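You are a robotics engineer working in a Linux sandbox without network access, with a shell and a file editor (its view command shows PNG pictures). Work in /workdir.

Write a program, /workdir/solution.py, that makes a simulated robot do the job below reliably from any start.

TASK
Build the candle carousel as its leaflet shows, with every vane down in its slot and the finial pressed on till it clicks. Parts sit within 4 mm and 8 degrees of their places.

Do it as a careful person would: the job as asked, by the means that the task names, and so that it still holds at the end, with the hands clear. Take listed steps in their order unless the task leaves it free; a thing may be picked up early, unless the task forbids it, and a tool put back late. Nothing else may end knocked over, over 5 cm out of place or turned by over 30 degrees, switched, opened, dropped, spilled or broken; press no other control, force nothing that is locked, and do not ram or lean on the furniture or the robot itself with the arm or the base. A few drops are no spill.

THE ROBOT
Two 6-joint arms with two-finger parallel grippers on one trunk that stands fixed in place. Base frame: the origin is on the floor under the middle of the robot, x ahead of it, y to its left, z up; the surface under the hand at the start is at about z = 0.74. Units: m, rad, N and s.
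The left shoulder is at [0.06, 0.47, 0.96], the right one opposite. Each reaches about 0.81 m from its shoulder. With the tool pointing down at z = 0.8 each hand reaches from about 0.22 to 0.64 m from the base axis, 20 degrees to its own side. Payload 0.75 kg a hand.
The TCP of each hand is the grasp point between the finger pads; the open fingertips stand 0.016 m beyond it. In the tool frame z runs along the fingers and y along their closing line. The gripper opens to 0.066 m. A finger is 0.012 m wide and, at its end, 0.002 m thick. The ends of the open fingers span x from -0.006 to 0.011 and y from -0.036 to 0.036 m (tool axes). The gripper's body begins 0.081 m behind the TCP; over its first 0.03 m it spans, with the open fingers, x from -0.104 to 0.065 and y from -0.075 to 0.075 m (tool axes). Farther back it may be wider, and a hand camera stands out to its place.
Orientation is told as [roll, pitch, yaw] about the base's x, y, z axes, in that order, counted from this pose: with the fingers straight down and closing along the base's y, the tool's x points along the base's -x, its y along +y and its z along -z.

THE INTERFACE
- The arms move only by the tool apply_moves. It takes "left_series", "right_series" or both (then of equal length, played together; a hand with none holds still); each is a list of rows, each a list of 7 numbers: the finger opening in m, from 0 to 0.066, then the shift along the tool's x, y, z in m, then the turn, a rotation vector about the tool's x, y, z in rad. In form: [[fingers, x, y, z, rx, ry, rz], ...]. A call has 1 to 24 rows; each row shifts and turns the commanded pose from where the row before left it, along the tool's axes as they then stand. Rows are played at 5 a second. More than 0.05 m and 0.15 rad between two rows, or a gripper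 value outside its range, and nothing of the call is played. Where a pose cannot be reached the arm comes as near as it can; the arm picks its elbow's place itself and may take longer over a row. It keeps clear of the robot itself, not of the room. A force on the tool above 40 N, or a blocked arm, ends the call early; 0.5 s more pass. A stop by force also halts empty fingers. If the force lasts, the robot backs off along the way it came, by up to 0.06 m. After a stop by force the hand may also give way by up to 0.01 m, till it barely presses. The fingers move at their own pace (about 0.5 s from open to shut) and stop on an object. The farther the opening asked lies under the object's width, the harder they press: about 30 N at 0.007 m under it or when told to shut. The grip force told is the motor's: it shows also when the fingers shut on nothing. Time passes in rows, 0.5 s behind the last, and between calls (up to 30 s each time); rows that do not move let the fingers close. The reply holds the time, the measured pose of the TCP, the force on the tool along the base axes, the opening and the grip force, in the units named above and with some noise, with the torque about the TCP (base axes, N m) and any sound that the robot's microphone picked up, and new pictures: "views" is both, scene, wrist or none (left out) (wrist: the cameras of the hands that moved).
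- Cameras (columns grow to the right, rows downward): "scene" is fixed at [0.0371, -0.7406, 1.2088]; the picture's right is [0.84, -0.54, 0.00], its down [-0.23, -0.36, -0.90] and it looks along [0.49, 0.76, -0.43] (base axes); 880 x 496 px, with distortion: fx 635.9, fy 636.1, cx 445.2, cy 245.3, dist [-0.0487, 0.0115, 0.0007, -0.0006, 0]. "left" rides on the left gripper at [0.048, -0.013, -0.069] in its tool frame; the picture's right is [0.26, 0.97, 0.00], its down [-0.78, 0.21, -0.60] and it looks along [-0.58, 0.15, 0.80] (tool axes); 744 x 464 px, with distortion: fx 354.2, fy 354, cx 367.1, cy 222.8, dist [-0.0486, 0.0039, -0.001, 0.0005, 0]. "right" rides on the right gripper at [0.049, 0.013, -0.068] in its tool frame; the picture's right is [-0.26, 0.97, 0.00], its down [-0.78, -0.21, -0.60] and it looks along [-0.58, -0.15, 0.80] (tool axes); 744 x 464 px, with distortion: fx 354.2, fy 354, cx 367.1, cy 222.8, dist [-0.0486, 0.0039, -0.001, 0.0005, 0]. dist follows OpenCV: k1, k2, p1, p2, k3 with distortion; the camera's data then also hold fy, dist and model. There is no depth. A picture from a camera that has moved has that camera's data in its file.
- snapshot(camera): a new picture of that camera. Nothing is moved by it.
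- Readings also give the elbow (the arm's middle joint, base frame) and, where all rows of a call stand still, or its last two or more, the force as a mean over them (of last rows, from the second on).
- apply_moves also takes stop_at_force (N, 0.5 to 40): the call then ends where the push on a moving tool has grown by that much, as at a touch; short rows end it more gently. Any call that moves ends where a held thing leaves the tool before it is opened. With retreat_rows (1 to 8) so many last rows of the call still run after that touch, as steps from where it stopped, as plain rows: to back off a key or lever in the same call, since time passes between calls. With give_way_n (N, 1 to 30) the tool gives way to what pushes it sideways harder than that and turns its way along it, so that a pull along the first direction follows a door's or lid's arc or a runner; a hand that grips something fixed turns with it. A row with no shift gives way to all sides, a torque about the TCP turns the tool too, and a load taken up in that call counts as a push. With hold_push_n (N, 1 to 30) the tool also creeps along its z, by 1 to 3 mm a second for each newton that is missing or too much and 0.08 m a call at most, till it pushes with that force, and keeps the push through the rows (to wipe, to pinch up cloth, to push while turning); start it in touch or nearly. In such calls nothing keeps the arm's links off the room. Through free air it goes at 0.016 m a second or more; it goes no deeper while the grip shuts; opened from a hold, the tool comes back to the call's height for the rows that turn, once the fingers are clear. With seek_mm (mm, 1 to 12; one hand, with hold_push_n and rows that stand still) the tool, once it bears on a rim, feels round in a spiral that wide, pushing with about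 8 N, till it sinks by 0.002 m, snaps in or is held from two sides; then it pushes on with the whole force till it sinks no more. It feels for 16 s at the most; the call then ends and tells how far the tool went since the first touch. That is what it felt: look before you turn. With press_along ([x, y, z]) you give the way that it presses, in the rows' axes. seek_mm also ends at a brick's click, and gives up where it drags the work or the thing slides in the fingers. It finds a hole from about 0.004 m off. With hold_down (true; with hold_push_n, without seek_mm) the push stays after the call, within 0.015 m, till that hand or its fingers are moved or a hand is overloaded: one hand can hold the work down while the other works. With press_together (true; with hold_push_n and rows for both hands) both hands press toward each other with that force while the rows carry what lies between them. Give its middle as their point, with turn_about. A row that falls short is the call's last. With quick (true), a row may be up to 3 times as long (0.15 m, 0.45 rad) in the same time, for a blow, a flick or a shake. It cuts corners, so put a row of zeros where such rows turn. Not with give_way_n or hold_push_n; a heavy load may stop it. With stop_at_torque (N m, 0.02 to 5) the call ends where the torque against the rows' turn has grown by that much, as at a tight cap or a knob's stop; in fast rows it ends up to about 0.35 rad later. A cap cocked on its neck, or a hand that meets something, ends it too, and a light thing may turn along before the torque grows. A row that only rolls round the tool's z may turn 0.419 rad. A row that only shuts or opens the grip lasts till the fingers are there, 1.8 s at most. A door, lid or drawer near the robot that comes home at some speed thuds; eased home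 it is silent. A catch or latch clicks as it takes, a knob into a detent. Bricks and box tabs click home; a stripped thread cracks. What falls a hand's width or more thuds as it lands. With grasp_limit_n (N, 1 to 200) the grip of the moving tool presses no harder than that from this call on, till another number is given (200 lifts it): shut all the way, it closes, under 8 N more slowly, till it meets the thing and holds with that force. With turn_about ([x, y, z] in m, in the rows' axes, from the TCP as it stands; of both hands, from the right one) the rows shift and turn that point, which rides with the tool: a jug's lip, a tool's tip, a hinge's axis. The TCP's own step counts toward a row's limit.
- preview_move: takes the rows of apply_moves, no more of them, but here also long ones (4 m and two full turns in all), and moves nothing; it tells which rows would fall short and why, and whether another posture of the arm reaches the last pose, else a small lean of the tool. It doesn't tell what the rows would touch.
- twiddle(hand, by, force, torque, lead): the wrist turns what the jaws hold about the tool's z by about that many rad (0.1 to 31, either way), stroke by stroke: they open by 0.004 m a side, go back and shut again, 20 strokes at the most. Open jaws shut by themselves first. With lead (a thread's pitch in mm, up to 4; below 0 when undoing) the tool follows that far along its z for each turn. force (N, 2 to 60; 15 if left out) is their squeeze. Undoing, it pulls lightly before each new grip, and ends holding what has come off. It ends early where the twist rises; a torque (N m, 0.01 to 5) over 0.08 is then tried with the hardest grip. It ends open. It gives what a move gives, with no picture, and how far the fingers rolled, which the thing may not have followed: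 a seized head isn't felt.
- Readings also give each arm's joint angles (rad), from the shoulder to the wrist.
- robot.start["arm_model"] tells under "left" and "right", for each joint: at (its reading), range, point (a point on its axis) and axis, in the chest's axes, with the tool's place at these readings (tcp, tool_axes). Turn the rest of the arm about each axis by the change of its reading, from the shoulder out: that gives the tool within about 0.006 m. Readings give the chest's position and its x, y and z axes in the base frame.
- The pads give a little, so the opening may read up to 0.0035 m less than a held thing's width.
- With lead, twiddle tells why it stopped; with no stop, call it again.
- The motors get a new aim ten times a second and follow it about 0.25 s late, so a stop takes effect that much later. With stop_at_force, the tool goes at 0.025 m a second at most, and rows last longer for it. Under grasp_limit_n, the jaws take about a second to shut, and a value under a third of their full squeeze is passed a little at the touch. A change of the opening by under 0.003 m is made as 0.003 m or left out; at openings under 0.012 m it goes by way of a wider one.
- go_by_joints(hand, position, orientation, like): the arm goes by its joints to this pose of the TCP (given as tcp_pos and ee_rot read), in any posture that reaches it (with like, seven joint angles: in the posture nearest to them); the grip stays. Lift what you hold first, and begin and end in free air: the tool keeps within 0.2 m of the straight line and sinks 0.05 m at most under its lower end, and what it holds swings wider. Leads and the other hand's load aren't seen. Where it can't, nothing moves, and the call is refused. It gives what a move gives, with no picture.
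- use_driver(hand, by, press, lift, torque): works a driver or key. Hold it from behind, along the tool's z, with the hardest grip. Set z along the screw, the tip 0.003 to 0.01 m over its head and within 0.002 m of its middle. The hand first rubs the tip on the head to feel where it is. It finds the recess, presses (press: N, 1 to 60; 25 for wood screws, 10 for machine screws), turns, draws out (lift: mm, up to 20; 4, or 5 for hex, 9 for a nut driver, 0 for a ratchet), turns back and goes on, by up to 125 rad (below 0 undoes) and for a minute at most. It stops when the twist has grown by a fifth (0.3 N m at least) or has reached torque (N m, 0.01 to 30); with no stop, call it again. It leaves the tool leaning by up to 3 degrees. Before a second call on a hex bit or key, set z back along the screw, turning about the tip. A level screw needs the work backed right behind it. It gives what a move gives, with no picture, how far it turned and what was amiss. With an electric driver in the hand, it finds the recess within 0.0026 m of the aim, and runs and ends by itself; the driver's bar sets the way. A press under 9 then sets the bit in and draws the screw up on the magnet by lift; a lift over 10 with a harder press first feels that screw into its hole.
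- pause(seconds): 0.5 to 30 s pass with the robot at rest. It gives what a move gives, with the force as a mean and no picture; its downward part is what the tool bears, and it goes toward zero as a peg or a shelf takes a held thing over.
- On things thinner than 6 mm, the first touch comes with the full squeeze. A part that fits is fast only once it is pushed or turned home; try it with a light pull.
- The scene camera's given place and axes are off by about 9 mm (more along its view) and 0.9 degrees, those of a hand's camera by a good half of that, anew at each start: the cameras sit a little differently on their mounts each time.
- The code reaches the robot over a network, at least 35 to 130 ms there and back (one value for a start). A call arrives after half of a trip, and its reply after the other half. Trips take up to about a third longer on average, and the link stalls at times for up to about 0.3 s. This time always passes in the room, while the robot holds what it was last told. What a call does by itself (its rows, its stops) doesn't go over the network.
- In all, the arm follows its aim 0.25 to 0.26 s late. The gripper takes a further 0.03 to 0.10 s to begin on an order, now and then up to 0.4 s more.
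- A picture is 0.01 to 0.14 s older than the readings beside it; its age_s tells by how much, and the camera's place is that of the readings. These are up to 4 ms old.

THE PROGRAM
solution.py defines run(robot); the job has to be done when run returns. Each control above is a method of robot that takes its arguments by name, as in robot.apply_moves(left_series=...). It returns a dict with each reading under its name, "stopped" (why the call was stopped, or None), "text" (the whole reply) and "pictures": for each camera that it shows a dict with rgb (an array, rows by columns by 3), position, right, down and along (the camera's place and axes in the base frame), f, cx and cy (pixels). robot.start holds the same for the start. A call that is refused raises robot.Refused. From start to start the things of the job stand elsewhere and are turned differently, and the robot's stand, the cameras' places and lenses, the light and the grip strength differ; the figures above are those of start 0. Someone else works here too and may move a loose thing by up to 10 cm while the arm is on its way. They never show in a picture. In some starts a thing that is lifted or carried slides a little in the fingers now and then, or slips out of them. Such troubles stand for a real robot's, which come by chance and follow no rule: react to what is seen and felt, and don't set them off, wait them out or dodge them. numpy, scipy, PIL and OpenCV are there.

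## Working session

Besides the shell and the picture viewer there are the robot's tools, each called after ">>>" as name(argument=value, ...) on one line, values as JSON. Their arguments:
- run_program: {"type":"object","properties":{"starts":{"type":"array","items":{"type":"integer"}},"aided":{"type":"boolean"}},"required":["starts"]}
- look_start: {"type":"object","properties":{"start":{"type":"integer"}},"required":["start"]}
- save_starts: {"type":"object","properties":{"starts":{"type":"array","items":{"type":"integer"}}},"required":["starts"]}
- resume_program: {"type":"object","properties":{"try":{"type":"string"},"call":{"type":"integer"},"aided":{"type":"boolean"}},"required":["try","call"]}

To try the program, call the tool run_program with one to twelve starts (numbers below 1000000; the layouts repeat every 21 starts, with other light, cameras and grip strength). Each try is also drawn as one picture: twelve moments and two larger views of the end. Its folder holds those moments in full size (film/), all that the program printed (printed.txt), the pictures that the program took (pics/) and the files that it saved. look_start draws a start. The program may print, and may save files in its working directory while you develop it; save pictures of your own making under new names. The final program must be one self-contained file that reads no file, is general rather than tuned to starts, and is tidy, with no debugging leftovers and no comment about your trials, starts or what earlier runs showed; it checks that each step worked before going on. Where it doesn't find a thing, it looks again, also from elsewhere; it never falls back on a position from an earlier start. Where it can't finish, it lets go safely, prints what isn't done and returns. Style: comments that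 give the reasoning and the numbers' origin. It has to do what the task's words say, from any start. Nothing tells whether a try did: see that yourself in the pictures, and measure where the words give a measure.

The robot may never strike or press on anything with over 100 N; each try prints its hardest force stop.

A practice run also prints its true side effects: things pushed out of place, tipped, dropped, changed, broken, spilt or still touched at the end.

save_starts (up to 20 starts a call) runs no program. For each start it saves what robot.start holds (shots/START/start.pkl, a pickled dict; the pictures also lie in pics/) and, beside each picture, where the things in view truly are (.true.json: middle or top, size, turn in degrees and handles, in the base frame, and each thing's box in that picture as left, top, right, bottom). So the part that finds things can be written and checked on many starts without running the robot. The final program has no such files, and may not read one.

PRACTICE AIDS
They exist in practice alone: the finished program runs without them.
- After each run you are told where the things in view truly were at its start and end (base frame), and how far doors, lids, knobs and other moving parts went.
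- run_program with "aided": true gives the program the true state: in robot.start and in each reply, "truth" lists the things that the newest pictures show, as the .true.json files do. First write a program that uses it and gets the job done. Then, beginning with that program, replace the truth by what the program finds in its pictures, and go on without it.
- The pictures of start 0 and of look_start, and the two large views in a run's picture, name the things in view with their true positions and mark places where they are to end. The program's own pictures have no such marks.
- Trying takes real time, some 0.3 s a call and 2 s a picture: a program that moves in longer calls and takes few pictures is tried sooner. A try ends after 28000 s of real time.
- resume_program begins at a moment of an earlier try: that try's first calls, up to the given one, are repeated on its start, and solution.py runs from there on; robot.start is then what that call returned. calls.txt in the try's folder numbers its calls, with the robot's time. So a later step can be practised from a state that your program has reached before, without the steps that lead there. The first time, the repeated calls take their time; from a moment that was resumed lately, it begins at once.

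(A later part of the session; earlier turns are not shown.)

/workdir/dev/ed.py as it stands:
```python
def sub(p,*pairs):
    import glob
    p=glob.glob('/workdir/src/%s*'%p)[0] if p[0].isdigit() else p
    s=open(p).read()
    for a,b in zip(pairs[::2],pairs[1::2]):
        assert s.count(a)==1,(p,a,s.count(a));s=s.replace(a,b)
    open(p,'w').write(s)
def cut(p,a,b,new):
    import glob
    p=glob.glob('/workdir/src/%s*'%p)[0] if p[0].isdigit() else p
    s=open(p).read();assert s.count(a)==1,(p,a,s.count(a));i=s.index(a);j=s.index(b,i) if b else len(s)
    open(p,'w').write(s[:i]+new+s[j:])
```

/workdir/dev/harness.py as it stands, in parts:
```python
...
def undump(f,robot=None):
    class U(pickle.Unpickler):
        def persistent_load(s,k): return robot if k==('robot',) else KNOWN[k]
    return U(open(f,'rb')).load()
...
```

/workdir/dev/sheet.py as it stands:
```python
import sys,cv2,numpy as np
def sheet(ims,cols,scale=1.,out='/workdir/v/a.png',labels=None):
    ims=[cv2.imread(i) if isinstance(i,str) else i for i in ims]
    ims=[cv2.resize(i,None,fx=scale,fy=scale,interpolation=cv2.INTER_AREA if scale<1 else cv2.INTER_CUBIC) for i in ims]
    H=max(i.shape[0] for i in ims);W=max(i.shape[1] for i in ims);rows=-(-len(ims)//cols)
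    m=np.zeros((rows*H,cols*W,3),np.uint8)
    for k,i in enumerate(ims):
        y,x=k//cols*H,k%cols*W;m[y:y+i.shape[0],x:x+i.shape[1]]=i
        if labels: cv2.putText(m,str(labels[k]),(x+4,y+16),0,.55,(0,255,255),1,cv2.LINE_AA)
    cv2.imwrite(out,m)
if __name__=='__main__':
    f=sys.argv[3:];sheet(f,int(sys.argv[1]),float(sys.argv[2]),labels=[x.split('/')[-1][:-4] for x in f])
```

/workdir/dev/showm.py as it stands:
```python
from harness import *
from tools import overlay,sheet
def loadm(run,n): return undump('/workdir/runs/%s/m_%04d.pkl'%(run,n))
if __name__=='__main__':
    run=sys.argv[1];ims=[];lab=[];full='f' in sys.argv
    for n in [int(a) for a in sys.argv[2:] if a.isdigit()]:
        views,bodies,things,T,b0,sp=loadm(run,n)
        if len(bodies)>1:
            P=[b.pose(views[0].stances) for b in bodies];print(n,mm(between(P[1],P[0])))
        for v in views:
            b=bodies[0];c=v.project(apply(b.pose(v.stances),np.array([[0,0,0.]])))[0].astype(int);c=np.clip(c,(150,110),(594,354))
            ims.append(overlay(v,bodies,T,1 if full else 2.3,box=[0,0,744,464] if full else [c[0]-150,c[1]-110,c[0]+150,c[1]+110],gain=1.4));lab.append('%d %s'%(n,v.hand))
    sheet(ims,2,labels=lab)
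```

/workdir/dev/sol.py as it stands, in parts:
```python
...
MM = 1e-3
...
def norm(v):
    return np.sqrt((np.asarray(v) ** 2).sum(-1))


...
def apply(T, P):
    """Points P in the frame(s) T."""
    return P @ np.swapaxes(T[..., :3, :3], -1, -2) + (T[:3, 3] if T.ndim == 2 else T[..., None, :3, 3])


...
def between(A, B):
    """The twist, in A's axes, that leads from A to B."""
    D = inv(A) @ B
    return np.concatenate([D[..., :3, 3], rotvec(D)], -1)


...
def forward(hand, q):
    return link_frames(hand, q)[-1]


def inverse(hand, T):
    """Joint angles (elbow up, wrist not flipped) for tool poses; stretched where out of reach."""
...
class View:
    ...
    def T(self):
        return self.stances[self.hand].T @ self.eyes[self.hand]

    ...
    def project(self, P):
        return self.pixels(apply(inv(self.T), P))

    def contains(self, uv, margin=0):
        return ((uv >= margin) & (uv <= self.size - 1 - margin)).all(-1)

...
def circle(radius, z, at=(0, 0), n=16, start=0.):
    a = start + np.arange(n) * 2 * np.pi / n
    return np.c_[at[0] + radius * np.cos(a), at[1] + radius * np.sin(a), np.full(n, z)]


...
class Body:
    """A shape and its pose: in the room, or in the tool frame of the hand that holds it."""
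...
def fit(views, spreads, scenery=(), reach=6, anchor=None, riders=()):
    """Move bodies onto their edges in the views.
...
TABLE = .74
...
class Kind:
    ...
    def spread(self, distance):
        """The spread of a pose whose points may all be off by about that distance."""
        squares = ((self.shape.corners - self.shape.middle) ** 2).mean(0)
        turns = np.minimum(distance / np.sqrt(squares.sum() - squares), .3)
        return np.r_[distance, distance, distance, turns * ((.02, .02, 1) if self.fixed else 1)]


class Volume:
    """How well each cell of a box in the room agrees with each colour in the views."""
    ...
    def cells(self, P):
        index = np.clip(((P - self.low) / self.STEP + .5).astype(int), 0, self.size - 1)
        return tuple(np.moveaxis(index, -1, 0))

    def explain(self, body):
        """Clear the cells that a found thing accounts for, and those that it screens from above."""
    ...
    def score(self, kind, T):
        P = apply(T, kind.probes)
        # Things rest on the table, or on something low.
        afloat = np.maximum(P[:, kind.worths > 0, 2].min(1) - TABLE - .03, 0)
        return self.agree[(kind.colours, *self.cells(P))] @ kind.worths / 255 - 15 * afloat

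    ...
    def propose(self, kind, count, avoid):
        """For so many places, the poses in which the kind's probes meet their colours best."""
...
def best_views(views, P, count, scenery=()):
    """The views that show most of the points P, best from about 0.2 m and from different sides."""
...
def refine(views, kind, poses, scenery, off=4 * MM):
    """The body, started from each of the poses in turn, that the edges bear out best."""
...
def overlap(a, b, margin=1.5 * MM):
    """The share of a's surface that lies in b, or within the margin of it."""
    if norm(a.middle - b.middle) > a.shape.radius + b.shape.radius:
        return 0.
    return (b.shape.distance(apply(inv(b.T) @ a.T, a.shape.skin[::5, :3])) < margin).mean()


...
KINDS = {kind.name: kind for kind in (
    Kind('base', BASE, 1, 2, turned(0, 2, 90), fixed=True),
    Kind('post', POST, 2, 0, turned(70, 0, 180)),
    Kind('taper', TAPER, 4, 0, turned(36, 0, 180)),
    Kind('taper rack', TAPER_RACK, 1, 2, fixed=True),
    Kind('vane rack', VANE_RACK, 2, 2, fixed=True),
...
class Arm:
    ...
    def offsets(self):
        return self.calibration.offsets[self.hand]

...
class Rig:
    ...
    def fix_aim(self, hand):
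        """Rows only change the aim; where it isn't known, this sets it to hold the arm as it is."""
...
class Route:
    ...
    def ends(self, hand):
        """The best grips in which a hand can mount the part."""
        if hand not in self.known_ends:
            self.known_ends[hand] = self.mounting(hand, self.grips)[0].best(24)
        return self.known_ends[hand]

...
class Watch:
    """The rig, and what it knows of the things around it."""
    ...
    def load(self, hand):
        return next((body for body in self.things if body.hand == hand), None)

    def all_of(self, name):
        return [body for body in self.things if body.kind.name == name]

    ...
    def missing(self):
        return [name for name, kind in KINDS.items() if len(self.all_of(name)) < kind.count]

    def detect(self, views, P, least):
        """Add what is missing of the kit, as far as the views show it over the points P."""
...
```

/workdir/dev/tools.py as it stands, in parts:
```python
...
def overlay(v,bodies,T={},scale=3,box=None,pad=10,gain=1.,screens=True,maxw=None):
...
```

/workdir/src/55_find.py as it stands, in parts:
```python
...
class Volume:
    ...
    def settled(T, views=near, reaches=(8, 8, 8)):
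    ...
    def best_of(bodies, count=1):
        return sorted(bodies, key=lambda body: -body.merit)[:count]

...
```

View /workdir/v/a.png

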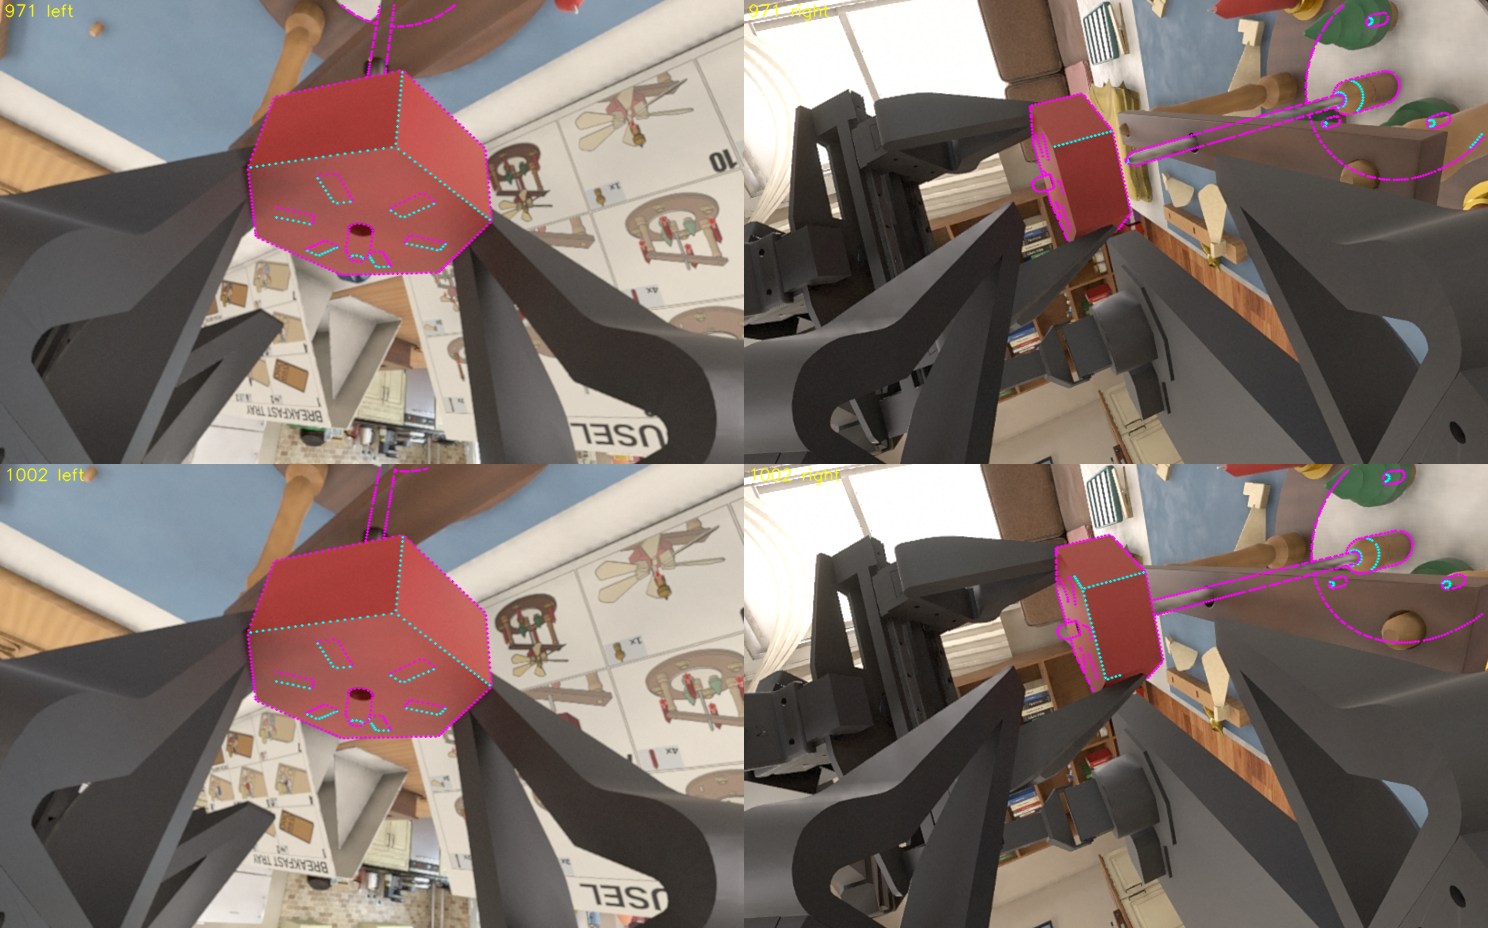

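```bash
cd /workdir; grep -h 'pick hub' runs/022_start*/log.txt | cut -c1-150; cat src/55_find.py | sed -n 95,211p; python - <<'E'
import json,glob
for s in range(21):
    for f in glob.glob('/workdir/shots/%d/pics/*scene.true.json'%s)+glob.glob('/workdir/shots/%d/*scene*.true.json'%s):
        d=json.load(open(f)); d=d if isinstance(d,list) else d.get('things',d)
        for t in d:
            if 'hub' in str(t.get('name')): print(s,{k:v for k,v in t.items() if k not in('box','name')})
        break
E
```

```text
 934 2264  pick hub right [ 362.8 -248.2  768.4] up [ 0.2  0.1 -1. ] w 54.0 cost 0.7 tilt 17 skew 0 at [-0.  -0.5 12.9]
 759 1662  pick hub right [ 457.9 -284.5  746.9] up [-0. -0.  1.] w 54.0 cost 0.5 tilt 30 skew 0 at [-0.  -0.5 11.1]
 638 1459  pick hub right [ 423.  -319.5  748.6] up [-0.  0.  1.] w 54.0 cost 0.4 tilt 30 skew 0 at [-0.  -0.5 11.1]
 572 1303  pick hub right [ 420.4 -329.7  746.3] up [0. 0. 1.] w 54.0 cost 0.6 tilt 30 skew 0 at [ 0.   0.5 11.1]
 443  934  pick hub right [ 423.2 -270.   748.4] up [-0.  0.  1.] w 54.0 cost 0.7 tilt 45 skew 0 at [-0.  -0.7 11.3]
 588 1386  pick hub right [ 367.1 -274.8  744.8] up [-0. -0.  1.] w 54.0 cost 0.7 tilt 30 skew 0 at [-0.  -0.5 11.1]
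        return self.agree[(kind.colours, *self.cells(P))] @ kind.worths / 255 - 15 * afloat

    def climb(self, kind, T, steps, stride):
        """Improve each of the poses by random steps; gives them with their scores, best first."""
        T, value, middle = T.copy(), self.score(kind, T), shift(kind.shape.middle)
        scale = kind.spread(stride)
        for _ in range(steps):
            move = DICE.normal(size=(len(T), 6)) * (DICE.random((len(T), 6)) < .5) * scale
            new = T @ middle @ twist(move) @ inv(middle)
            gained = self.score(kind, new)
            T[gained >= value], value = new[gained >= value], np.maximum(gained, value)
        return T[np.argsort(-value)], np.sort(value)[::-1]

    def seeds(self, kind):
        """Random poses that put a probe on a cell of its colour; large patches get few of them."""
        pairs = [np.zeros((0, 6))]
        for colour in np.unique(kind.colours):
            hot = self.low + self.STEP * np.argwhere(self.agree[colour, :, :, :24] > 90)
            if len(hot):
                _, place, crowd = np.unique((hot[:, :2] // .04) @ [1, 1000], return_inverse=True, return_counts=True)
                chance, n = 1 / (crowd[place] + 150), 16000 // len(set(kind.colours))
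                probes = kind.probes[(kind.colours == colour) & (kind.worths > 0)]
                pairs.append(np.c_[DICE.choice(hot, n, p=chance / chance.sum()), DICE.choice(probes, n)])
        pairs = np.vstack(pairs)
        R = turn(2, DICE.uniform(-np.pi, np.pi, len(pairs)))
        if len(pairs) and not kind.fixed:
            R[::3, :3, :3], R[1::3, :3, :3] = (Rotation.random(len(R[k::3]), DICE).as_matrix() for k in (0, 1))
        return shift(pairs[:, :3]) @ R @ shift(-pairs[:, 3:])

    def propose(self, kind, count, avoid):
        """For so many places, the poses in which the kind's probes meet their colours best."""
        T = self.seeds(kind)
        if not len(T):
            return []
        for steps, stride, each, most in ((0, 0, 14, 900), (14, 5 * MM, 5, 300), (25, 3 * MM, 2, 90), (40, 1.5 * MM, 1, 60)):
            T, value = self.climb(kind, T, steps, stride)
            middles = apply(T, kind.shape.middle[None])[:, 0]
            place = (middles[:, :2] // max(.025, kind.shape.radius / 2)) @ [1, 1000]
            order = np.argsort(place, kind='stable')
            keep = np.sort(order[np.arange(len(T)) - np.searchsorted(place[order], place[order]) < each])[:most]
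            T, value, middles = T[keep], value[keep], middles[keep]
        places, taken = [], list(avoid)
        for best in T[value > .12]:
            body = Body(kind.shape, best)
            if len(places) < count and all(overlap(body, other, 7 * MM) < .4 for other in taken):
                taken.append(body)
                likes = [self.climb(kind, np.array([best @ like] * 6), 25, 1.5 * MM) for like in kind.likes]
                likes.sort(key=lambda like: -like[1][0])
                places.append([poses[0] for poses, values in likes if values[0] > .55 * likes[0][1][0]])
        return places


def best_views(views, P, count, scenery=()):
    """The views that show most of the points P, best from about 0.2 m and from different sides."""
    point, rated = P.mean(0), {}
    for view in sorted((v for v in views if v.contains(v.project(P), 4).any()), key=lambda v: norm(v.T[:3, 3] - point))[:24]:
        eye, far = view.T[:3, 3], norm(view.T[:3, 3] - point) / .2
        screens = view.grippers() + [(body.shape, body.pose(view.stances), -3 * MM) for body in scenery]
        shown = (view.contains(view.project(P), 4) & unhidden(P, eye, screens)).mean()
        if shown > .25:
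            rated[view] = shown ** 2 * min(far, far ** -1.5)
    chosen = []
    while rated and len(chosen) < count:
        chosen.append(max(rated, key=rated.get))
        del rated[chosen[-1]]
        for view in rated:
            rated[view] *= min(.4 + angle_between(view.T[:3, 3] - point, chosen[-1].T[:3, 3] - point), 1)
    return chosen


def refine(views, kind, poses, scenery, off=4 * MM):
    """The body, started from each of the poses in turn, that the edges bear out best."""
    near = best_views(views, apply(poses[0], kind.marks), 6, scenery)

    def settled(T, views=near, reaches=(8, 8, 8)):
        body = Body(kind.shape, T, kind=kind)
        for reach in reaches * (len(views) > 1):
            before = body.match
            fit(views, {body: kind.spread(off * reach / 8)}, scenery, reach)
            if body.match < max(.3, before + .04):
                break
        if apply(body.T, kind.shape.corners)[:, 2].min() < TABLE - 6 * MM:
            body.match, body.merit = body.match / 2, body.merit / 2
        return body

    def best_of(bodies, count=1):
        return sorted(bodies, key=lambda body: -body.merit)[:count]

    best, = best_of(map(settled, poses[:3]))
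    for others in (poses, None):
        if best.match < .8 and (others or best.match > .4):
            rough = [settled(T, near[:3], (20,)) for T in others or best.T @ np.array(kind.likes)]
            best, = best_of([best] + [settled(body.T) for body in best_of(rough, 3)])
    return best


def overlap(a, b, margin=1.5 * MM):
    """The share of a's surface that lies in b, or within the margin of it."""
    if norm(a.middle - b.middle) > a.shape.radius + b.shape.radius:
        return 0.
    return (b.shape.distance(apply(inv(b.T) @ a.T, a.shape.skin[::5, :3])) < margin).mean()


def find(volume, views, kind, count, known, least):
    """Up to `count` things of a kind that are not among the known ones, the clearest first."""
    found, tried = [], []
    for needed in np.maximum((.8, .7, .66, .58), least):
        if len(found) < count:
            settled = [b for b in known if b.kind is kind] + [b for b in tried if not .35 < b.match < .7]
            new = [refine(views, kind, poses, known + found) for poses in volume.propose(kind, count - len(found) + 1, settled)]
            tried += new
        for body in sorted(tried, key=lambda body: -body.match):
            if (body.match > needed and body.points > 60 and len(found) < count
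                    and all(overlap(body, other) < .35 for other in known + found)):
                found.append(body)
                volume.explain(body)
    return found
0 {'centre': [0.499, -0.356, 0.763], 'size': [0.054, 0.062, 0.03], 'yaw': -172.0, 'tilt': 0, 'foot_top_z': [0.748, 0.778]}
1 {'centre': [0.361, -0.247, 0.762], 'size': [0.054, 0.062, 0.03], 'yaw': 46.0, 'tilt': 14, 'foot_top_z': [0.737, 0.786]}
2 {'centre': [0.456, -0.284, 0.763], 'size': [0.054, 0.062, 0.03], 'yaw': -2.0, 'tilt': 0, 'foot_top_z': [0.748, 0.778]}
3 {'centre': [0.422, -0.321, 0.763], 'size': [0.054, 0.062, 0.03], 'yaw': 170.0, 'tilt': 0, 'foot_top_z': [0.748, 0.778]}
4 {'centre': [0.422, -0.328, 0.763], 'size': [0.054, 0.062, 0.03], 'yaw': 95.0, 'tilt': 0, 'foot_top_z': [0.748, 0.778]}
5 {'centre': [0.375, -0.284, 0.763], 'size': [0.054, 0.062, 0.03], 'yaw': -120.0, 'tilt': 0, 'foot_top_z': [0.748, 0.778]}
6 {'centre': [0.42, -0.274, 0.763], 'size': [0.054, 0.062, 0.03], 'yaw': 30.0, 'tilt': 0, 'foot_top_z': [0.748, 0.778]}
7 {'centre': [0.628, -0.344, 0.762], 'size': [0.054, 0.062, 0.03], 'yaw': 83.0, 'tilt': 16, 'foot_top_z': [0.739, 0.785]}
8 {'centre': [0.383, -0.35, 0.761], 'size': [0.054, 0.062, 0.03], 'yaw': 108.0, 'tilt': 12, 'foot_top_z': [0.739, 0.783]}
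9 {'centre': [0.369, -0.274, 0.763], 'size': [0.054, 0.062, 0.03], 'yaw': -62.0, 'tilt': 0, 'foot_top_z': [0.748, 0.778]}
10 {'centre': [0.333, -0.225, 0.763], 'size': [0.054, 0.062, 0.03], 'yaw': -36.0, 'tilt': 0, 'foot_top_z': [0.748, 0.778]}
11 {'centre': [0.378, -0.432, 0.763], 'size': [0.054, 0.062, 0.03], 'yaw': 61.0, 'tilt': 0, 'foot_top_z': [0.748, 0.778]}
12 {'centre': [0.429, -0.192, 0.763], 'size': [0.054, 0.062, 0.03], 'yaw': 103.0, 'tilt': 0, 'foot_top_z': [0.748, 0.778]}
13 {'centre': [0.384, -0.251, 0.763], 'size': [0.054, 0.062, 0.03], 'yaw': -55.0, 'tilt': 0, 'foot_top_z': [0.748, 0.778]}
14 {'centre': [0.384, -0.224, 0.763], 'size': [0.054, 0.062, 0.03], 'yaw': -170.0, 'tilt': 0, 'foot_top_z': [0.748, 0.778]}
15 {'centre': [0.356, -0.295, 0.763], 'size': [0.054, 0.062, 0.03], 'yaw': -2.0, 'tilt': 0, 'foot_top_z': [0.748, 0.778]}
16 {'centre': [0.507, -0.259, 0.763], 'size': [0.054, 0.062, 0.03], 'yaw': 101.0, 'tilt': 0, 'foot_top_z': [0.748, 0.778]}
17 {'centre': [0.434, -0.398, 0.763], 'size': [0.054, 0.062, 0.03], 'yaw': 145.0, 'tilt': 0, 'foot_top_z': [0.748, 0.778]}
18 {'centre': [0.36, -0.356, 0.76], 'size': [0.054, 0.062, 0.03], 'yaw': -13.0, 'tilt': 11, 'foot_top_z': [0.739, 0.782]}
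19 {'centre': [0.506, -0.202, 0.763], 'size': [0.054, 0.062, 0.03], 'yaw': 110.0, 'tilt': 0, 'foot_top_z': [0.748, 0.778]}
20 {'centre': [0.449, -0.298, 0.763], 'size': [0.054, 0.062, 0.03], 'yaw': 175.0, 'tilt': 0, 'foot_top_z': [0.748, 0.778]}
```

```bash
cd /workdir; ./py dev/showm.py 022_start1 940 952
```

```text
(no output)
```

View /workdir/v/a.png

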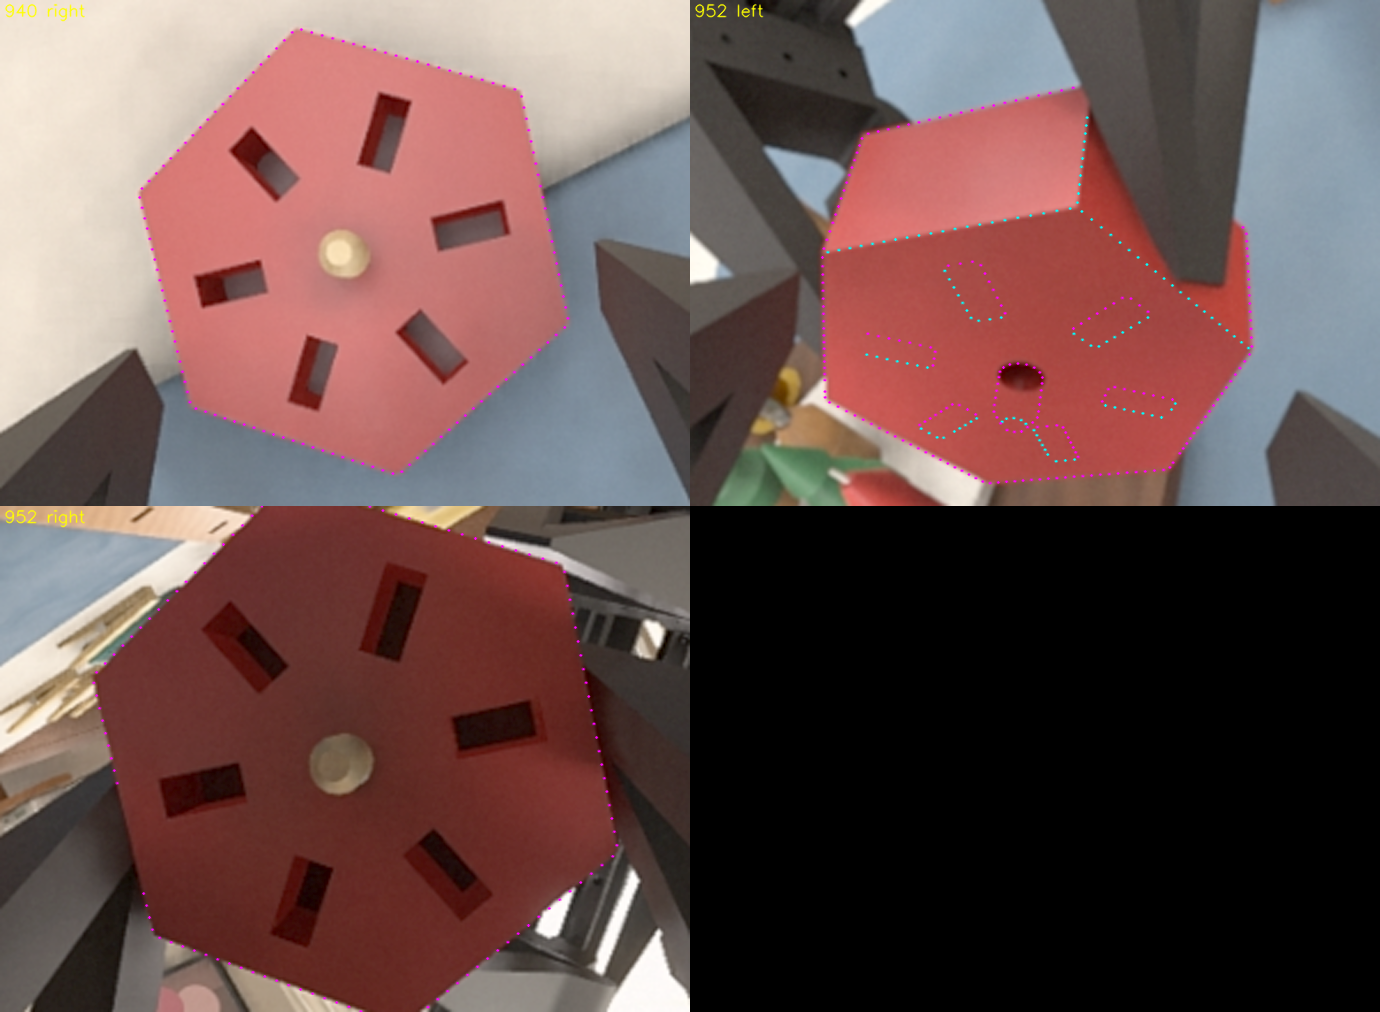

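```bash
cd /workdir; cat > /tmp/e1.py <<'E'
from ed import sub,cut
sub('55',"""            best, = best_of([best] + [settled(body.T) for body in best_of(rough, 3)])
    return best
""","""            best, = best_of([best] + [settled(body.T) for body in best_of(rough, 3)])
    if kind.name == 'hub':
        # Its outline is the same upside down; only the further edges of its slots tell the two apart.
        best = max(best, settled(best.T @ kind.likes[1]), key=lambda body: body.evidence)
    return best
""")
sub('50',"""    def pose(self, stances):""","""    @property
    def evidence(self):
        \"\"\"Each border point that was found speaks for the pose, each other one against it.\"\"\"
        return self.points * (self.match - .5)

    def pose(self, stances):""")
sub('60',"""            arm, path = self.arms[hand], path - self.calibration.offsets[hand]
""","""            self.fix_aim(hand)
            arm, path = self.arms[hand], path - self.calibration.offsets[hand]
""","""            arm = self.arms[hand]
            for way, learnt in arm.learnt.items():
                learnt += (ways[hand] == way) * .2 * np.clip(ends[hand] - arm.stance.q, -.005, .005)
""","""            self.arms[hand].learn(ends[hand], ways[hand])
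""","""    def take_aim(self""","""    def learn(self, end, ways):
        \"\"\"Correct the leads by how a move has ended. A free move ends within 6 mm and 17 mrad; beyond
        that the arm has met something, or the robot has cut rows short, and the aim is in doubt.\"\"\"
        miss = between(forward(self.hand, end), forward(self.hand, self.stance.q))
        self.aim_known &= bool(norm(miss[:3]) < 6 * MM and norm(miss[3:]) < .017)
        for way, learnt in self.learnt.items() if self.aim_known else ():
            learnt[:] = np.clip(learnt + (ways == way) * .2 * np.clip(end - self.stance.q, -.005, .005), -.008, .008)

    def take_aim(self""",
"""        arm = self.arms[hand]
        for attempt in range(tries + 1):
""","""        arm, errors = self.arms[hand], [np.inf] * 3
        for attempt in range(tries + 1):
""","""            if norm(error) < within or attempt == tries:
                return norm(error)
""","""            errors.append(norm(error))
            # A large error that three corrections haven't lessened means that something is in the way.
            if errors[-1] < within or attempt == tries or min(errors[-3:]) > max(2.5 * MM, .7 * errors[-4]):
                return errors[-1]
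""","""        arm, q = self.arms[hand], inverse(hand, goal)
        J = jacobian""","""        self.fix_aim(hand)
        arm, q = self.arms[hand], inverse(hand, goal)
        J = jacobian""")
sub('85',"""                self.rig.fix_aim(hand)
""","")
E
PYTHONPATH=dev python /tmp/e1.py; cat dev/findall.py; cat src/55_find.py | sed -n 1,95p; ls runs/022_start9/d_*
```

```text
from tools import *
import time
N={'carousel platter':'platter','wooden tree':'tree','turned post':'post','cross beam':'beam','small taper':'taper','rotor hub':'hub','rotor vane':'vane','base':'base'}
verbose='v' in sys.argv
for s in map(int,[a for a in sys.argv[1:] if a!='v']):
    cal,V,tr=loadcal(f'008_start{s}');B=pickle.load(open(f'runs/008_start{s}/bodies.pkl','rb'))
    t0=t=time.time();vol=Volume(V,(.18,-.52,.731),(.82,.52,.9));known=[];line='%d vol %.0f'%(s,time.time()-t)
    for name,k in KINDS.items():
        t=time.time();vol.debug='';F=find(vol,V,k,k.count,known,.62) if name!='taper rack' else None
        if F is None:
            p=np.array([b.T[:3,3] for b in known if b.kind.name=='taper']);d=np.linalg.svd(p-p.mean(0))[2][0]
            F=[refine(V,k,[shift([*p.mean(0)[:2],known[0].T[2,3]])@turn(2,heading(d)+np.pi/2)],known,2*MM)];vol.explain(F[0])
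        known+=F
        miss=[t for t in tr if N.get(t['name'])==name and min([99]+[norm(apply(f.T,k.shape.middle)-t['centre'])*1e3 for f in F])>8]
        line+=' %.2f'%min([f.match for f in F]+[1])
        if verbose or miss or len(F)<k.count: print('  ',s,'%-10s %.1f'%(name,time.time()-t),len(F),'miss',len(miss),vol.debug)
    print(line,'t',round(time.time()-t0),flush=True)
    pickle.dump([(b.kind.name,b.T,b.match) for b in known],open(f'runs/008_start{s}/found.pkl','wb'))
# ---------------------------------------------------------------------------------------------
# Finding things: colours of several views meet in a volume, shapes are searched for in it, and
# the edges in the pictures decide
# ---------------------------------------------------------------------------------------------

TABLE = .74
DICE = np.random.default_rng(0)


class Kind:
    """A sort of thing. It is the same after 1 / `fold` of a turn about its z axis (0: after any
    turn); `likes` are the moves that colours alone may not tell apart."""

    def __init__(self, name, shape, count, fold, likes=(), fixed=False):
        self.name, self.shape, self.count, self.fold, self.fixed = name, shape, count, fold, fixed
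        self.likes, self.turns = [np.eye(4), *likes], turn(2, np.linspace(0, 2 * np.pi, fold or 48, False))
        self.marks = shape.skin[spread_out(shape.skin[:, :3], 20), :3]
        # Probes want a colour just inside the shape, and not 6 mm outside. White is the table's too.
        colours, areas = np.unique(shape.skin[shape.skin[:, 6] != WHITE, 6], return_counts=True)
        rows = []
        for colour, share in zip(colours, areas ** .5 / (areas ** .5).sum()):
            skin = shape.skin[shape.skin[:, 6] == colour]
            for depth, worth, count in ((-1 * MM, 1, 48), (6 * MM, -.7, 32)):
                P = skin[:, :3] + depth * skin[:, 3:6]
                P = P[shape.distance(P) > depth - 1 * MM]
                P = P[spread_out(P, int(count * share) + 4)]
                rows.append(np.c_[P, np.full((len(P), 2), (colour, worth * share / len(P)))])
        rows = np.vstack(rows)
        self.probes, self.colours, self.worths = rows[:, :3], rows[:, 3].astype(int), rows[:, 4]

    def spread(self, distance):
        """The spread of a pose whose points may all be off by about that distance."""
        squares = ((self.shape.corners - self.shape.middle) ** 2).mean(0)
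        turns = np.minimum(distance / np.sqrt(squares.sum() - squares), .3)
        return np.r_[distance, distance, distance, turns * ((.02, .02, 1) if self.fixed else 1)]


class Volume:
    """How well each cell of a box in the room agrees with each colour in the views."""

    STEP = 3 * MM

    def __init__(self, views, low, high):
        self.low, self.size = np.array(low), np.ceil((np.array(high) - low) / self.STEP).astype(int)
        self.agree = np.zeros((BLUE, *self.size), np.uint8)
        charts = [self.chart(view) for view in views]
        for layer in range(1, self.size[0] - 1, 8):
            cells = np.stack(grid(np.arange(layer, min(layer + 8, self.size[0] - 1)),
                                  *[np.arange(1, n - 1) for n in self.size[1:]]), -1)
            votes = np.zeros((len(cells), len(COLOURS)), np.int16)
            for view, chart in zip(views, charts):
                uv = view.project(self.low + self.STEP * cells)
                i = np.nonzero(view.contains(uv))[0]
                votes[i] += chart[(uv[i, 1] / 2 + .25).astype(int), (uv[i, 0] / 2 + .25).astype(int)]
                # Where mat or table show through in most views, there is nothing.
                alive = votes @ np.where(np.isin(COLOURS, (BLUE, WHITE)), 1, -1) < 1.8 * 255
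                cells, votes = cells[alive], votes[alive]
            # Another thing's colour tells less against a cell than mat or table: it may only hide it.
            against = (votes @ np.where(np.isin(COLOURS, (BLUE, WHITE)), 2, 1))[:, None] - votes + 1.5 * 255
            self.agree[(slice(None), *cells.T)] = (255. * votes / (votes + against)).T[:BLUE]
        # No part of the kit but the base makes a patch that is 8 cm wide.
        for colour in (RED, ORANGE, GREEN, CREAM, BRASS):
            patch = ndimage.grey_dilation(ndimage.grey_opening(self.agree[colour, :, :, :10].max(2), 27), 5)
            self.agree[colour] -= np.minimum(self.agree[colour], patch[..., None])

    @staticmethod
    def chart(view):
        """The chance of each colour at half the picture's size; none where a gripper is."""
        chart = COLOUR_TABLE[colour_index(view.smooth)]
        chart = cv2.resize(chart, None, fx=.5, fy=.5, interpolation=cv2.INTER_AREA)
        rows, columns = (np.arange(n // 8) * 8 + 3.5 for n in view.size[::-1])
        eye = view.T[:3, 3]
        free = unhidden(eye + .6 * view.rays(np.stack(grid(rows, columns)[::-1], -1)), eye, view.grippers())
        free = ndimage.binary_erosion(free.reshape(len(rows), -1), border_value=1)
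        return chart * cv2.resize(free.astype(np.uint8), chart.shape[1::-1], interpolation=cv2.INTER_NEAREST)[..., None]

    def cells(self, P):
        index = np.clip(((P - self.low) / self.STEP + .5).astype(int), 0, self.size - 1)
        return tuple(np.moveaxis(index, -1, 0))

    def explain(self, body):
        """Clear the cells that a found thing accounts for, and those that it screens from above."""
        P = apply(body.T, body.shape.corners)
        low, high = self.cells(P.min(0) - 12 * MM), self.cells(P.max(0) + 6 * MM)
        cells = np.stack(grid(*[np.arange(a, b + 1) for a, b in zip(low, high)]), -1)
        P, back = self.low + self.STEP * cells, inv(body.T)
        cells = cells[np.minimum(*[body.shape.distance(apply(back, P + h * EZ)) for h in (0, 5 * MM)]) < 4 * MM]
        for colour in np.unique(body.shape.skin[:, 6]).astype(int):
            self.agree[(colour, *cells.T)] //= 4

    def score(self, kind, T):
        P = apply(T, kind.probes)
        # Things rest on the table, or on something low.
        afloat = np.maximum(P[:, kind.worths > 0, 2].min(1) - TABLE - .03, 0)
        return self.agree[(kind.colours, *self.cells(P))] @ kind.worths / 255 - 15 * afloat
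runs/022_start9/d_0042.pkl
runs/022_start9/d_0180.pkl
runs/022_start9/d_0740.pkl
runs/022_start9/d_0784.pkl
runs/022_start9/d_0939.pkl
runs/022_start9/d_1126.pkl
runs/022_start9/d_1162.pkl
runs/022_start9/d_1301.pkl
```

```bash
cd /workdir; cat > dev/t_det.py <<'E'
from harness import *
from tools import overlay,sheet
run,n=sys.argv[1],int(sys.argv[2])
views,things,P_,least=undump('/workdir/runs/%s/d_%04d.pkl'%(run,n))
if len(sys.argv)>3:
    c=np.array(list(map(float,sys.argv[3:6])))*MM
    near=best_views(views,c+KINDS['vane'].marks*.3,6);ims=[]
    for v in near:
        u=v.project(c[None])[0].astype(int);u=np.clip(u,(120,90),(624,374));ims.append(overlay(v,[],{},2,box=[u[0]-120,u[1]-90,u[0]+120,u[1]+90]))
    sheet(ims,3,labels=['%.2f'%norm(v.T[:3,3]-c) for v in near])
w=Watch.__new__(Watch);w.things=list(things);w.mounted={};t=time.time();k=len(things)
Watch.detect.__closure__
import harness
harness.R=type('R',(),dict(n=0,t=0))
os.chdir('/tmp');w.detect(views,P_,least);print(len(views),'t %.0f'%(time.time()-t),[(b.kind.name,round(b.match,2),(b.middle*1e3).round(),b.T[2,2].round(2)) for b in w.things[k:] if k or b.kind.name in('hub','vane','finial')],w.missing())
E
./py dev/t_det.py 022_start9 180 262 203 752;  ./py dev/t_det.py 022_start1 42
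```

```text
20 t 34 [('hub', np.float64(0.98), array([ 363., -245.,  753.]), np.float64(-0.97)), ('vane', np.float64(0.97), array([296., 310., 768.]), np.float64(1.0)), ('vane', np.float64(0.94), array([298., 427., 758.]), np.float64(0.12)), ('vane', np.float64(0.93), array([449., 269., 759.]), np.float64(0.13)), ('vane', np.float64(0.88), array([565., 436., 760.]), np.float64(0.03)), ('vane', np.float64(0.86), array([375., 453., 759.]), np.float64(0.11)), ('vane', np.float64(0.8), array([241., 222., 758.]), np.float64(0.1))] ['finial']Traceback (most recent call last):
  File "/workdir/dev/t_det.py", line 9, in <module>
    u=v.project(c[None])[0].astype(int);u=np.clip(u,(120,90),(624,374));ims.append(overlay(v,[],{},2,box=[u[0]-120,u[1]-90,u[0]+120,u[1]+90]))
                                                                                   ~~~~~~~^^^^^^^^^^^^^^^^^^^^^^^^^^^^^^^^^^^^^^^^^^^^^^^^^^^
  File "/workdir/dev/tools.py", line 35, in overlay
    uv=np.vstack([o.uv for o in O])
    return _nx.concatenate(arrs, 0, dtype=dtype, casting=casting)
           ~~~~~~~~~~~~~~~^^^^^^^^^^^^^^^^^^^^^^^^^^^^^^^^^^^^^^^
ValueError: need at least one array to concatenate
```

View /workdir/v/a.png

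```text
The path /workdir/v/a.png does not exist. Please provide a valid path.
```

```bash
cd /workdir; sed -n 25,50p dev/tools.py; cat > dev/t_hub.py <<'E'
from harness import *
from tools import overlay,sheet
for run,c in (('022_start1',(363,-245,757)),('022_start3',(423,-320,760)),('022_start8',(383,-350,757))):
    views,things,P_,least=undump(sorted(glob.glob('/workdir/runs/%s/d_*.pkl'%run))[0]);k=KINDS['hub']
    job=undump(sorted(glob.glob('/workdir/runs/%s/ck_*.pkl'%run))[0]);T=job.all_of('hub')[0].T
    near=best_views(views,apply(T,k.marks),6);ims=[]
    for like in k.likes:
        b=Body(k.shape,T@like,kind=k)
        for _ in range(3): fit(near,{b:k.spread(4*MM)},[],8)
        print(run,'up %.2f match %.2f pts %d ev %.0f merit %.2f'%(b.T[2,2],b.match,b.points,b.evidence,b.merit))
E
./py dev/t_hub.py
```

```text
    o=np.array(o,float);return rectify(v,o,unit(cross(o-v.T[:3,3],axis)),axis,xr,yr,s,**k)
def triang(vs,uvs):
    A=0;b=0
    for v,uv in zip(vs,uvs):
        d=v.rays([uv])[0];M=np.eye(3)-np.outer(d,d);A=A+M;b=b+M@v.T[:3,3]
    p=np.linalg.solve(A,b);return p,np.array([norm(v.project(p[None])[0]-uv) for v,uv in zip(vs,uvs)])
def overlay(v,bodies,T={},scale=3,box=None,pad=10,gain=1.,screens=True,maxw=None):
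    st=v.stances[v.hand];cam=T.get(st,st.T)@v.eyes[v.hand];O=[]
    pl=lambda b:(T.get(v.stances[b.hand],v.stances[b.hand].T) if b.hand else np.eye(4))@b.T
    for b in bodies: O.append(Outline(v,cam,b.shape,pl(b),(v.grippers()+[(o.shape,pl(o),0) for o in bodies if o is not b])*screens))
    uv=np.vstack([o.uv for o in O])
    if box is None:
        if not len(uv): return np.zeros((10,10,3),np.uint8)
        box=np.r_[np.maximum(uv.min(0)-pad,0),np.minimum(uv.max(0)+pad,v.size)].astype(int)
    if maxw: scale=min(scale,maxw/max(box[2]-box[0],box[3]-box[1]))
    im=cv2.resize(v.rgb[box[1]:box[3],box[0]:box[2],::-1],None,fx=scale,fy=scale,interpolation=cv2.INTER_CUBIC)
    if gain!=1: im=np.clip(255*(im/255.)**(1/gain),0,255).astype(np.uint8)
    for o in O:
        for p,b in zip(o.uv,o.border): cv2.circle(im,tuple((((p-box[:2]+.5)*scale-.5)*16).astype(int)),12,(255,0,255) if b else (255,255,0),-1,cv2.LINE_AA,4)
    return im
def shapefit(make,params,free,sets,rounds=3,sig=None,reach=5,verbose=True):
    """sets: list of (views, [bodies], spread). make(params)->Shape"""
    p=dict(params)
    for it in range(rounds):
        sh=make(p);data=[]
        for views,bodies,spread in sets:
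022_start1 up -0.97 match 0.98 pts 421 ev 202 merit 1.93
022_start1 up -0.97 match 0.98 pts 419 ev 200 merit 1.92
022_start1 up 0.97 match 0.97 pts 682 ev 324 merit 2.00
022_start3 up 1.00 match 0.97 pts 673 ev 318 merit 2.00
022_start3 up 1.00 match 0.97 pts 676 ev 320 merit 2.00
022_start3 up -1.00 match 0.98 pts 424 ev 204 merit 1.92
022_start8 up 0.98 match 0.98 pts 594 ev 284 merit 1.98
022_start8 up 0.98 match 0.98 pts 600 ev 289 merit 1.98
022_start8 up -0.98 match 0.99 pts 387 ev 188 merit 1.91
```

```bash
cd /workdir; sed -i 's/settled(best.T @ kind.likes\[1\])/settled(best.T @ kind.likes[-1])/' src/55_find.py; sed -i 's/uv=np.vstack(\[o.uv for o in O\])/uv=np.vstack([o.uv for o in O]+[np.zeros((0,2))])/' dev/tools.py; ./py dev/t_det.py 022_start9 180 262 203 752
```

```text
73 t 36 [] ['vane']
```

View /workdir/v/a.png

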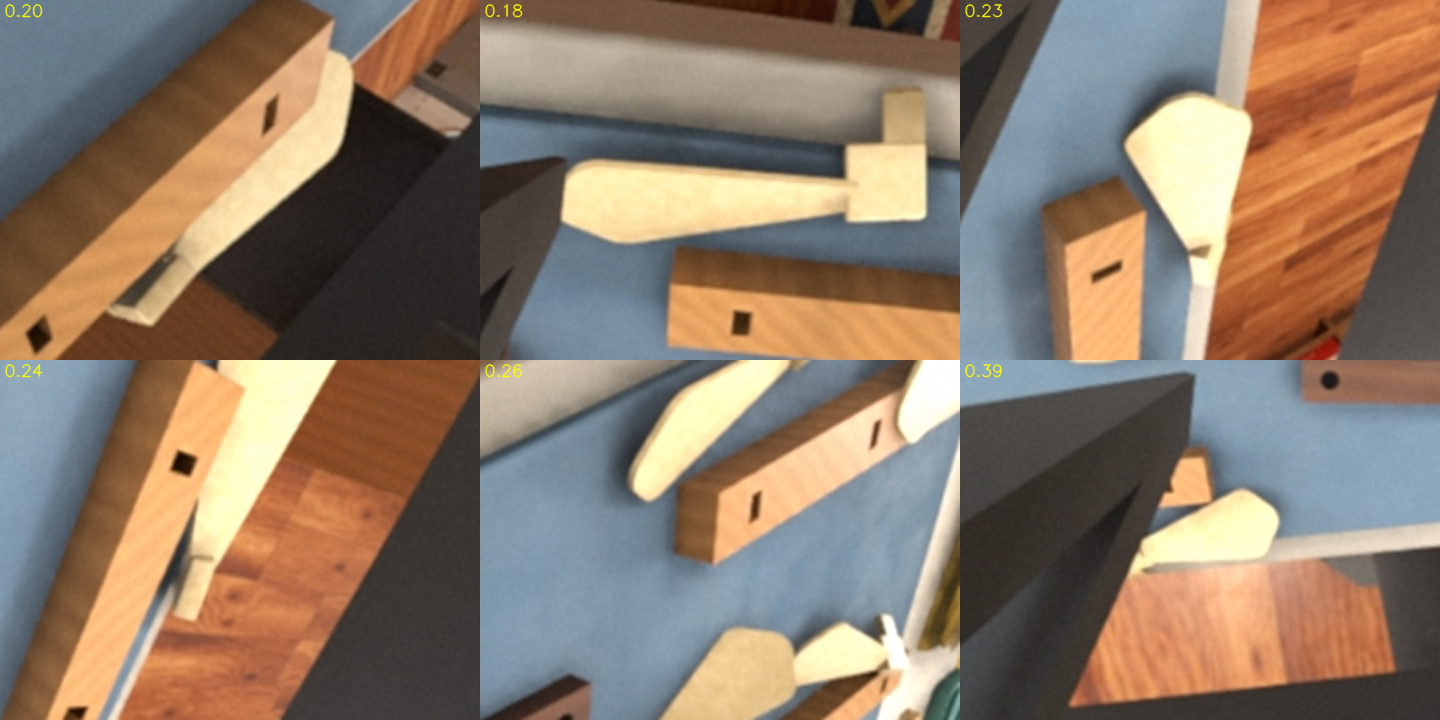

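```bash
cd /workdir; cat > dev/t_det2.py <<'E'
from harness import *
from tools import overlay,sheet
run,n,name=sys.argv[1],int(sys.argv[2]),sys.argv[3]
views,things,P,least=undump('/workdir/runs/%s/d_%04d.pkl'%(run,n))
c=np.array(list(map(float,sys.argv[4:7])))*MM;k=KINDS[name]
print([(b.kind.name[:6],(b.middle*1e3).round().tolist(),round(b.match,2)) for b in things if norm(b.middle-c)<.15])
vol=Volume(views,(*P.min(0)[:2]-.03,TABLE-.009),(*P.max(0)[:2]+.03,.9))
i=np.array(vol.cells(c));box=tuple(slice(max(a-18,0),a+18) for a in i[:2])
A=[vol.agree[(col,*box)][:,:,:14].max(2) for col in (CREAM,ORANGE,BRASS)]
for b in things: vol.explain(b)
A+=[vol.agree[(col,*box)][:,:,:14].max(2) for col in (CREAM,ORANGE,BRASS)]
cv2.imwrite('/workdir/v/b.png',cv2.resize(np.hstack(A),None,fx=6,fy=6,interpolation=cv2.INTER_NEAREST))
for poses in vol.propose(k,4,[b for b in things if b.kind is k]):
    b=refine(views,k,poses,things);print(len(poses),(apply(poses[0],k.shape.middle)*1e3).round(),vol.score(k,poses[0][None]).round(2)*100,'->',(b.middle*1e3).round(),'%.2f/%d'%(b.match,b.points),[round(overlap(b,o),2) for o in things if overlap(b,o)>.05])
E
./py dev/t_det2.py 022_start9 180 vane 262 203 752
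```

```text
[('vane r', [300.0, 282.0, 753.0], np.float64(0.74)), ('vane', [284.0, 336.0, 759.0], np.float64(0.96)), ('vane', [388.0, 202.0, 756.0], np.float64(0.95)), ('vane', [259.0, 205.0, 750.0], np.float64(0.89))]
23 [410. 315. 736.] [35.] -> [411. 320. 751.] 0.95/30 [np.float64(1.0)]
21 [495. 501. 760.] [30.] -> [495. 505. 774.] 0.24/444 []
24 [ 296. -536.  802.] [29.] -> [ 297. -537.  820.] 0.13/447 []
24 [635. 194. 746.] [30.] -> [628. 200. 753.] 0.34/284 [np.float64(0.41)]
```

View /workdir/v/b.png

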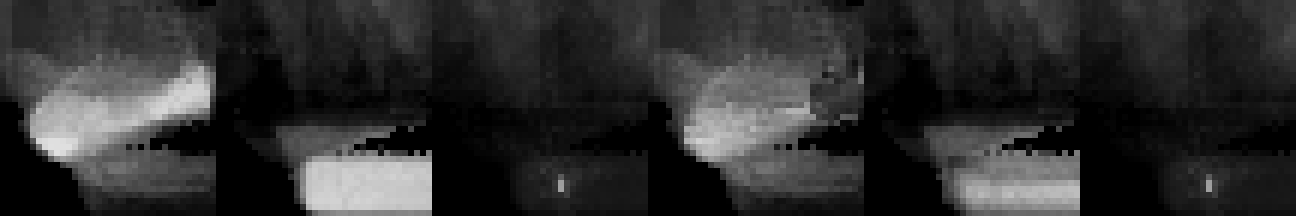

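```bash
cd /workdir; cat > dev/t_all.py <<'E'
from harness import *
from tools import overlay,sheet
run,n=sys.argv[1],int(sys.argv[2])
views,things,P,least=undump('/workdir/runs/%s/d_%04d.pkl'%(run,n))
c=np.array(list(map(float,sys.argv[3:6])))*MM
print([(b.kind.name[:6],(b.middle*1e3).round().astype(int).tolist(),round(float(b.match),2)) for b in things if b.kind.name[:4] in ('vane','fini')])
V=sorted(views,key=lambda v:-(v.contains(v.project(c+circle(130,0,n=12)*MM),0).mean()-.5*abs(norm(v.T[:3,3]-c)-.28)))[:4]
sheet([overlay(v,[b for b in things if not b.hand],{},1,box=[0,0,744,464]) for v in V],2)
E
./py dev/t_all.py 022_start9 180 380 320 750
```

```text
[('vane r', [451, 282, 753], 0.93), ('vane r', [300, 282, 753], 0.74), ('finial', [626, 333, 752], 0.87), ('vane', [284, 336, 759], 0.96), ('vane', [388, 202, 756], 0.95), ('vane', [411, 319, 752], 0.94), ('vane', [628, 201, 755], 0.93), ('vane', [259, 205, 750], 0.89)]
```

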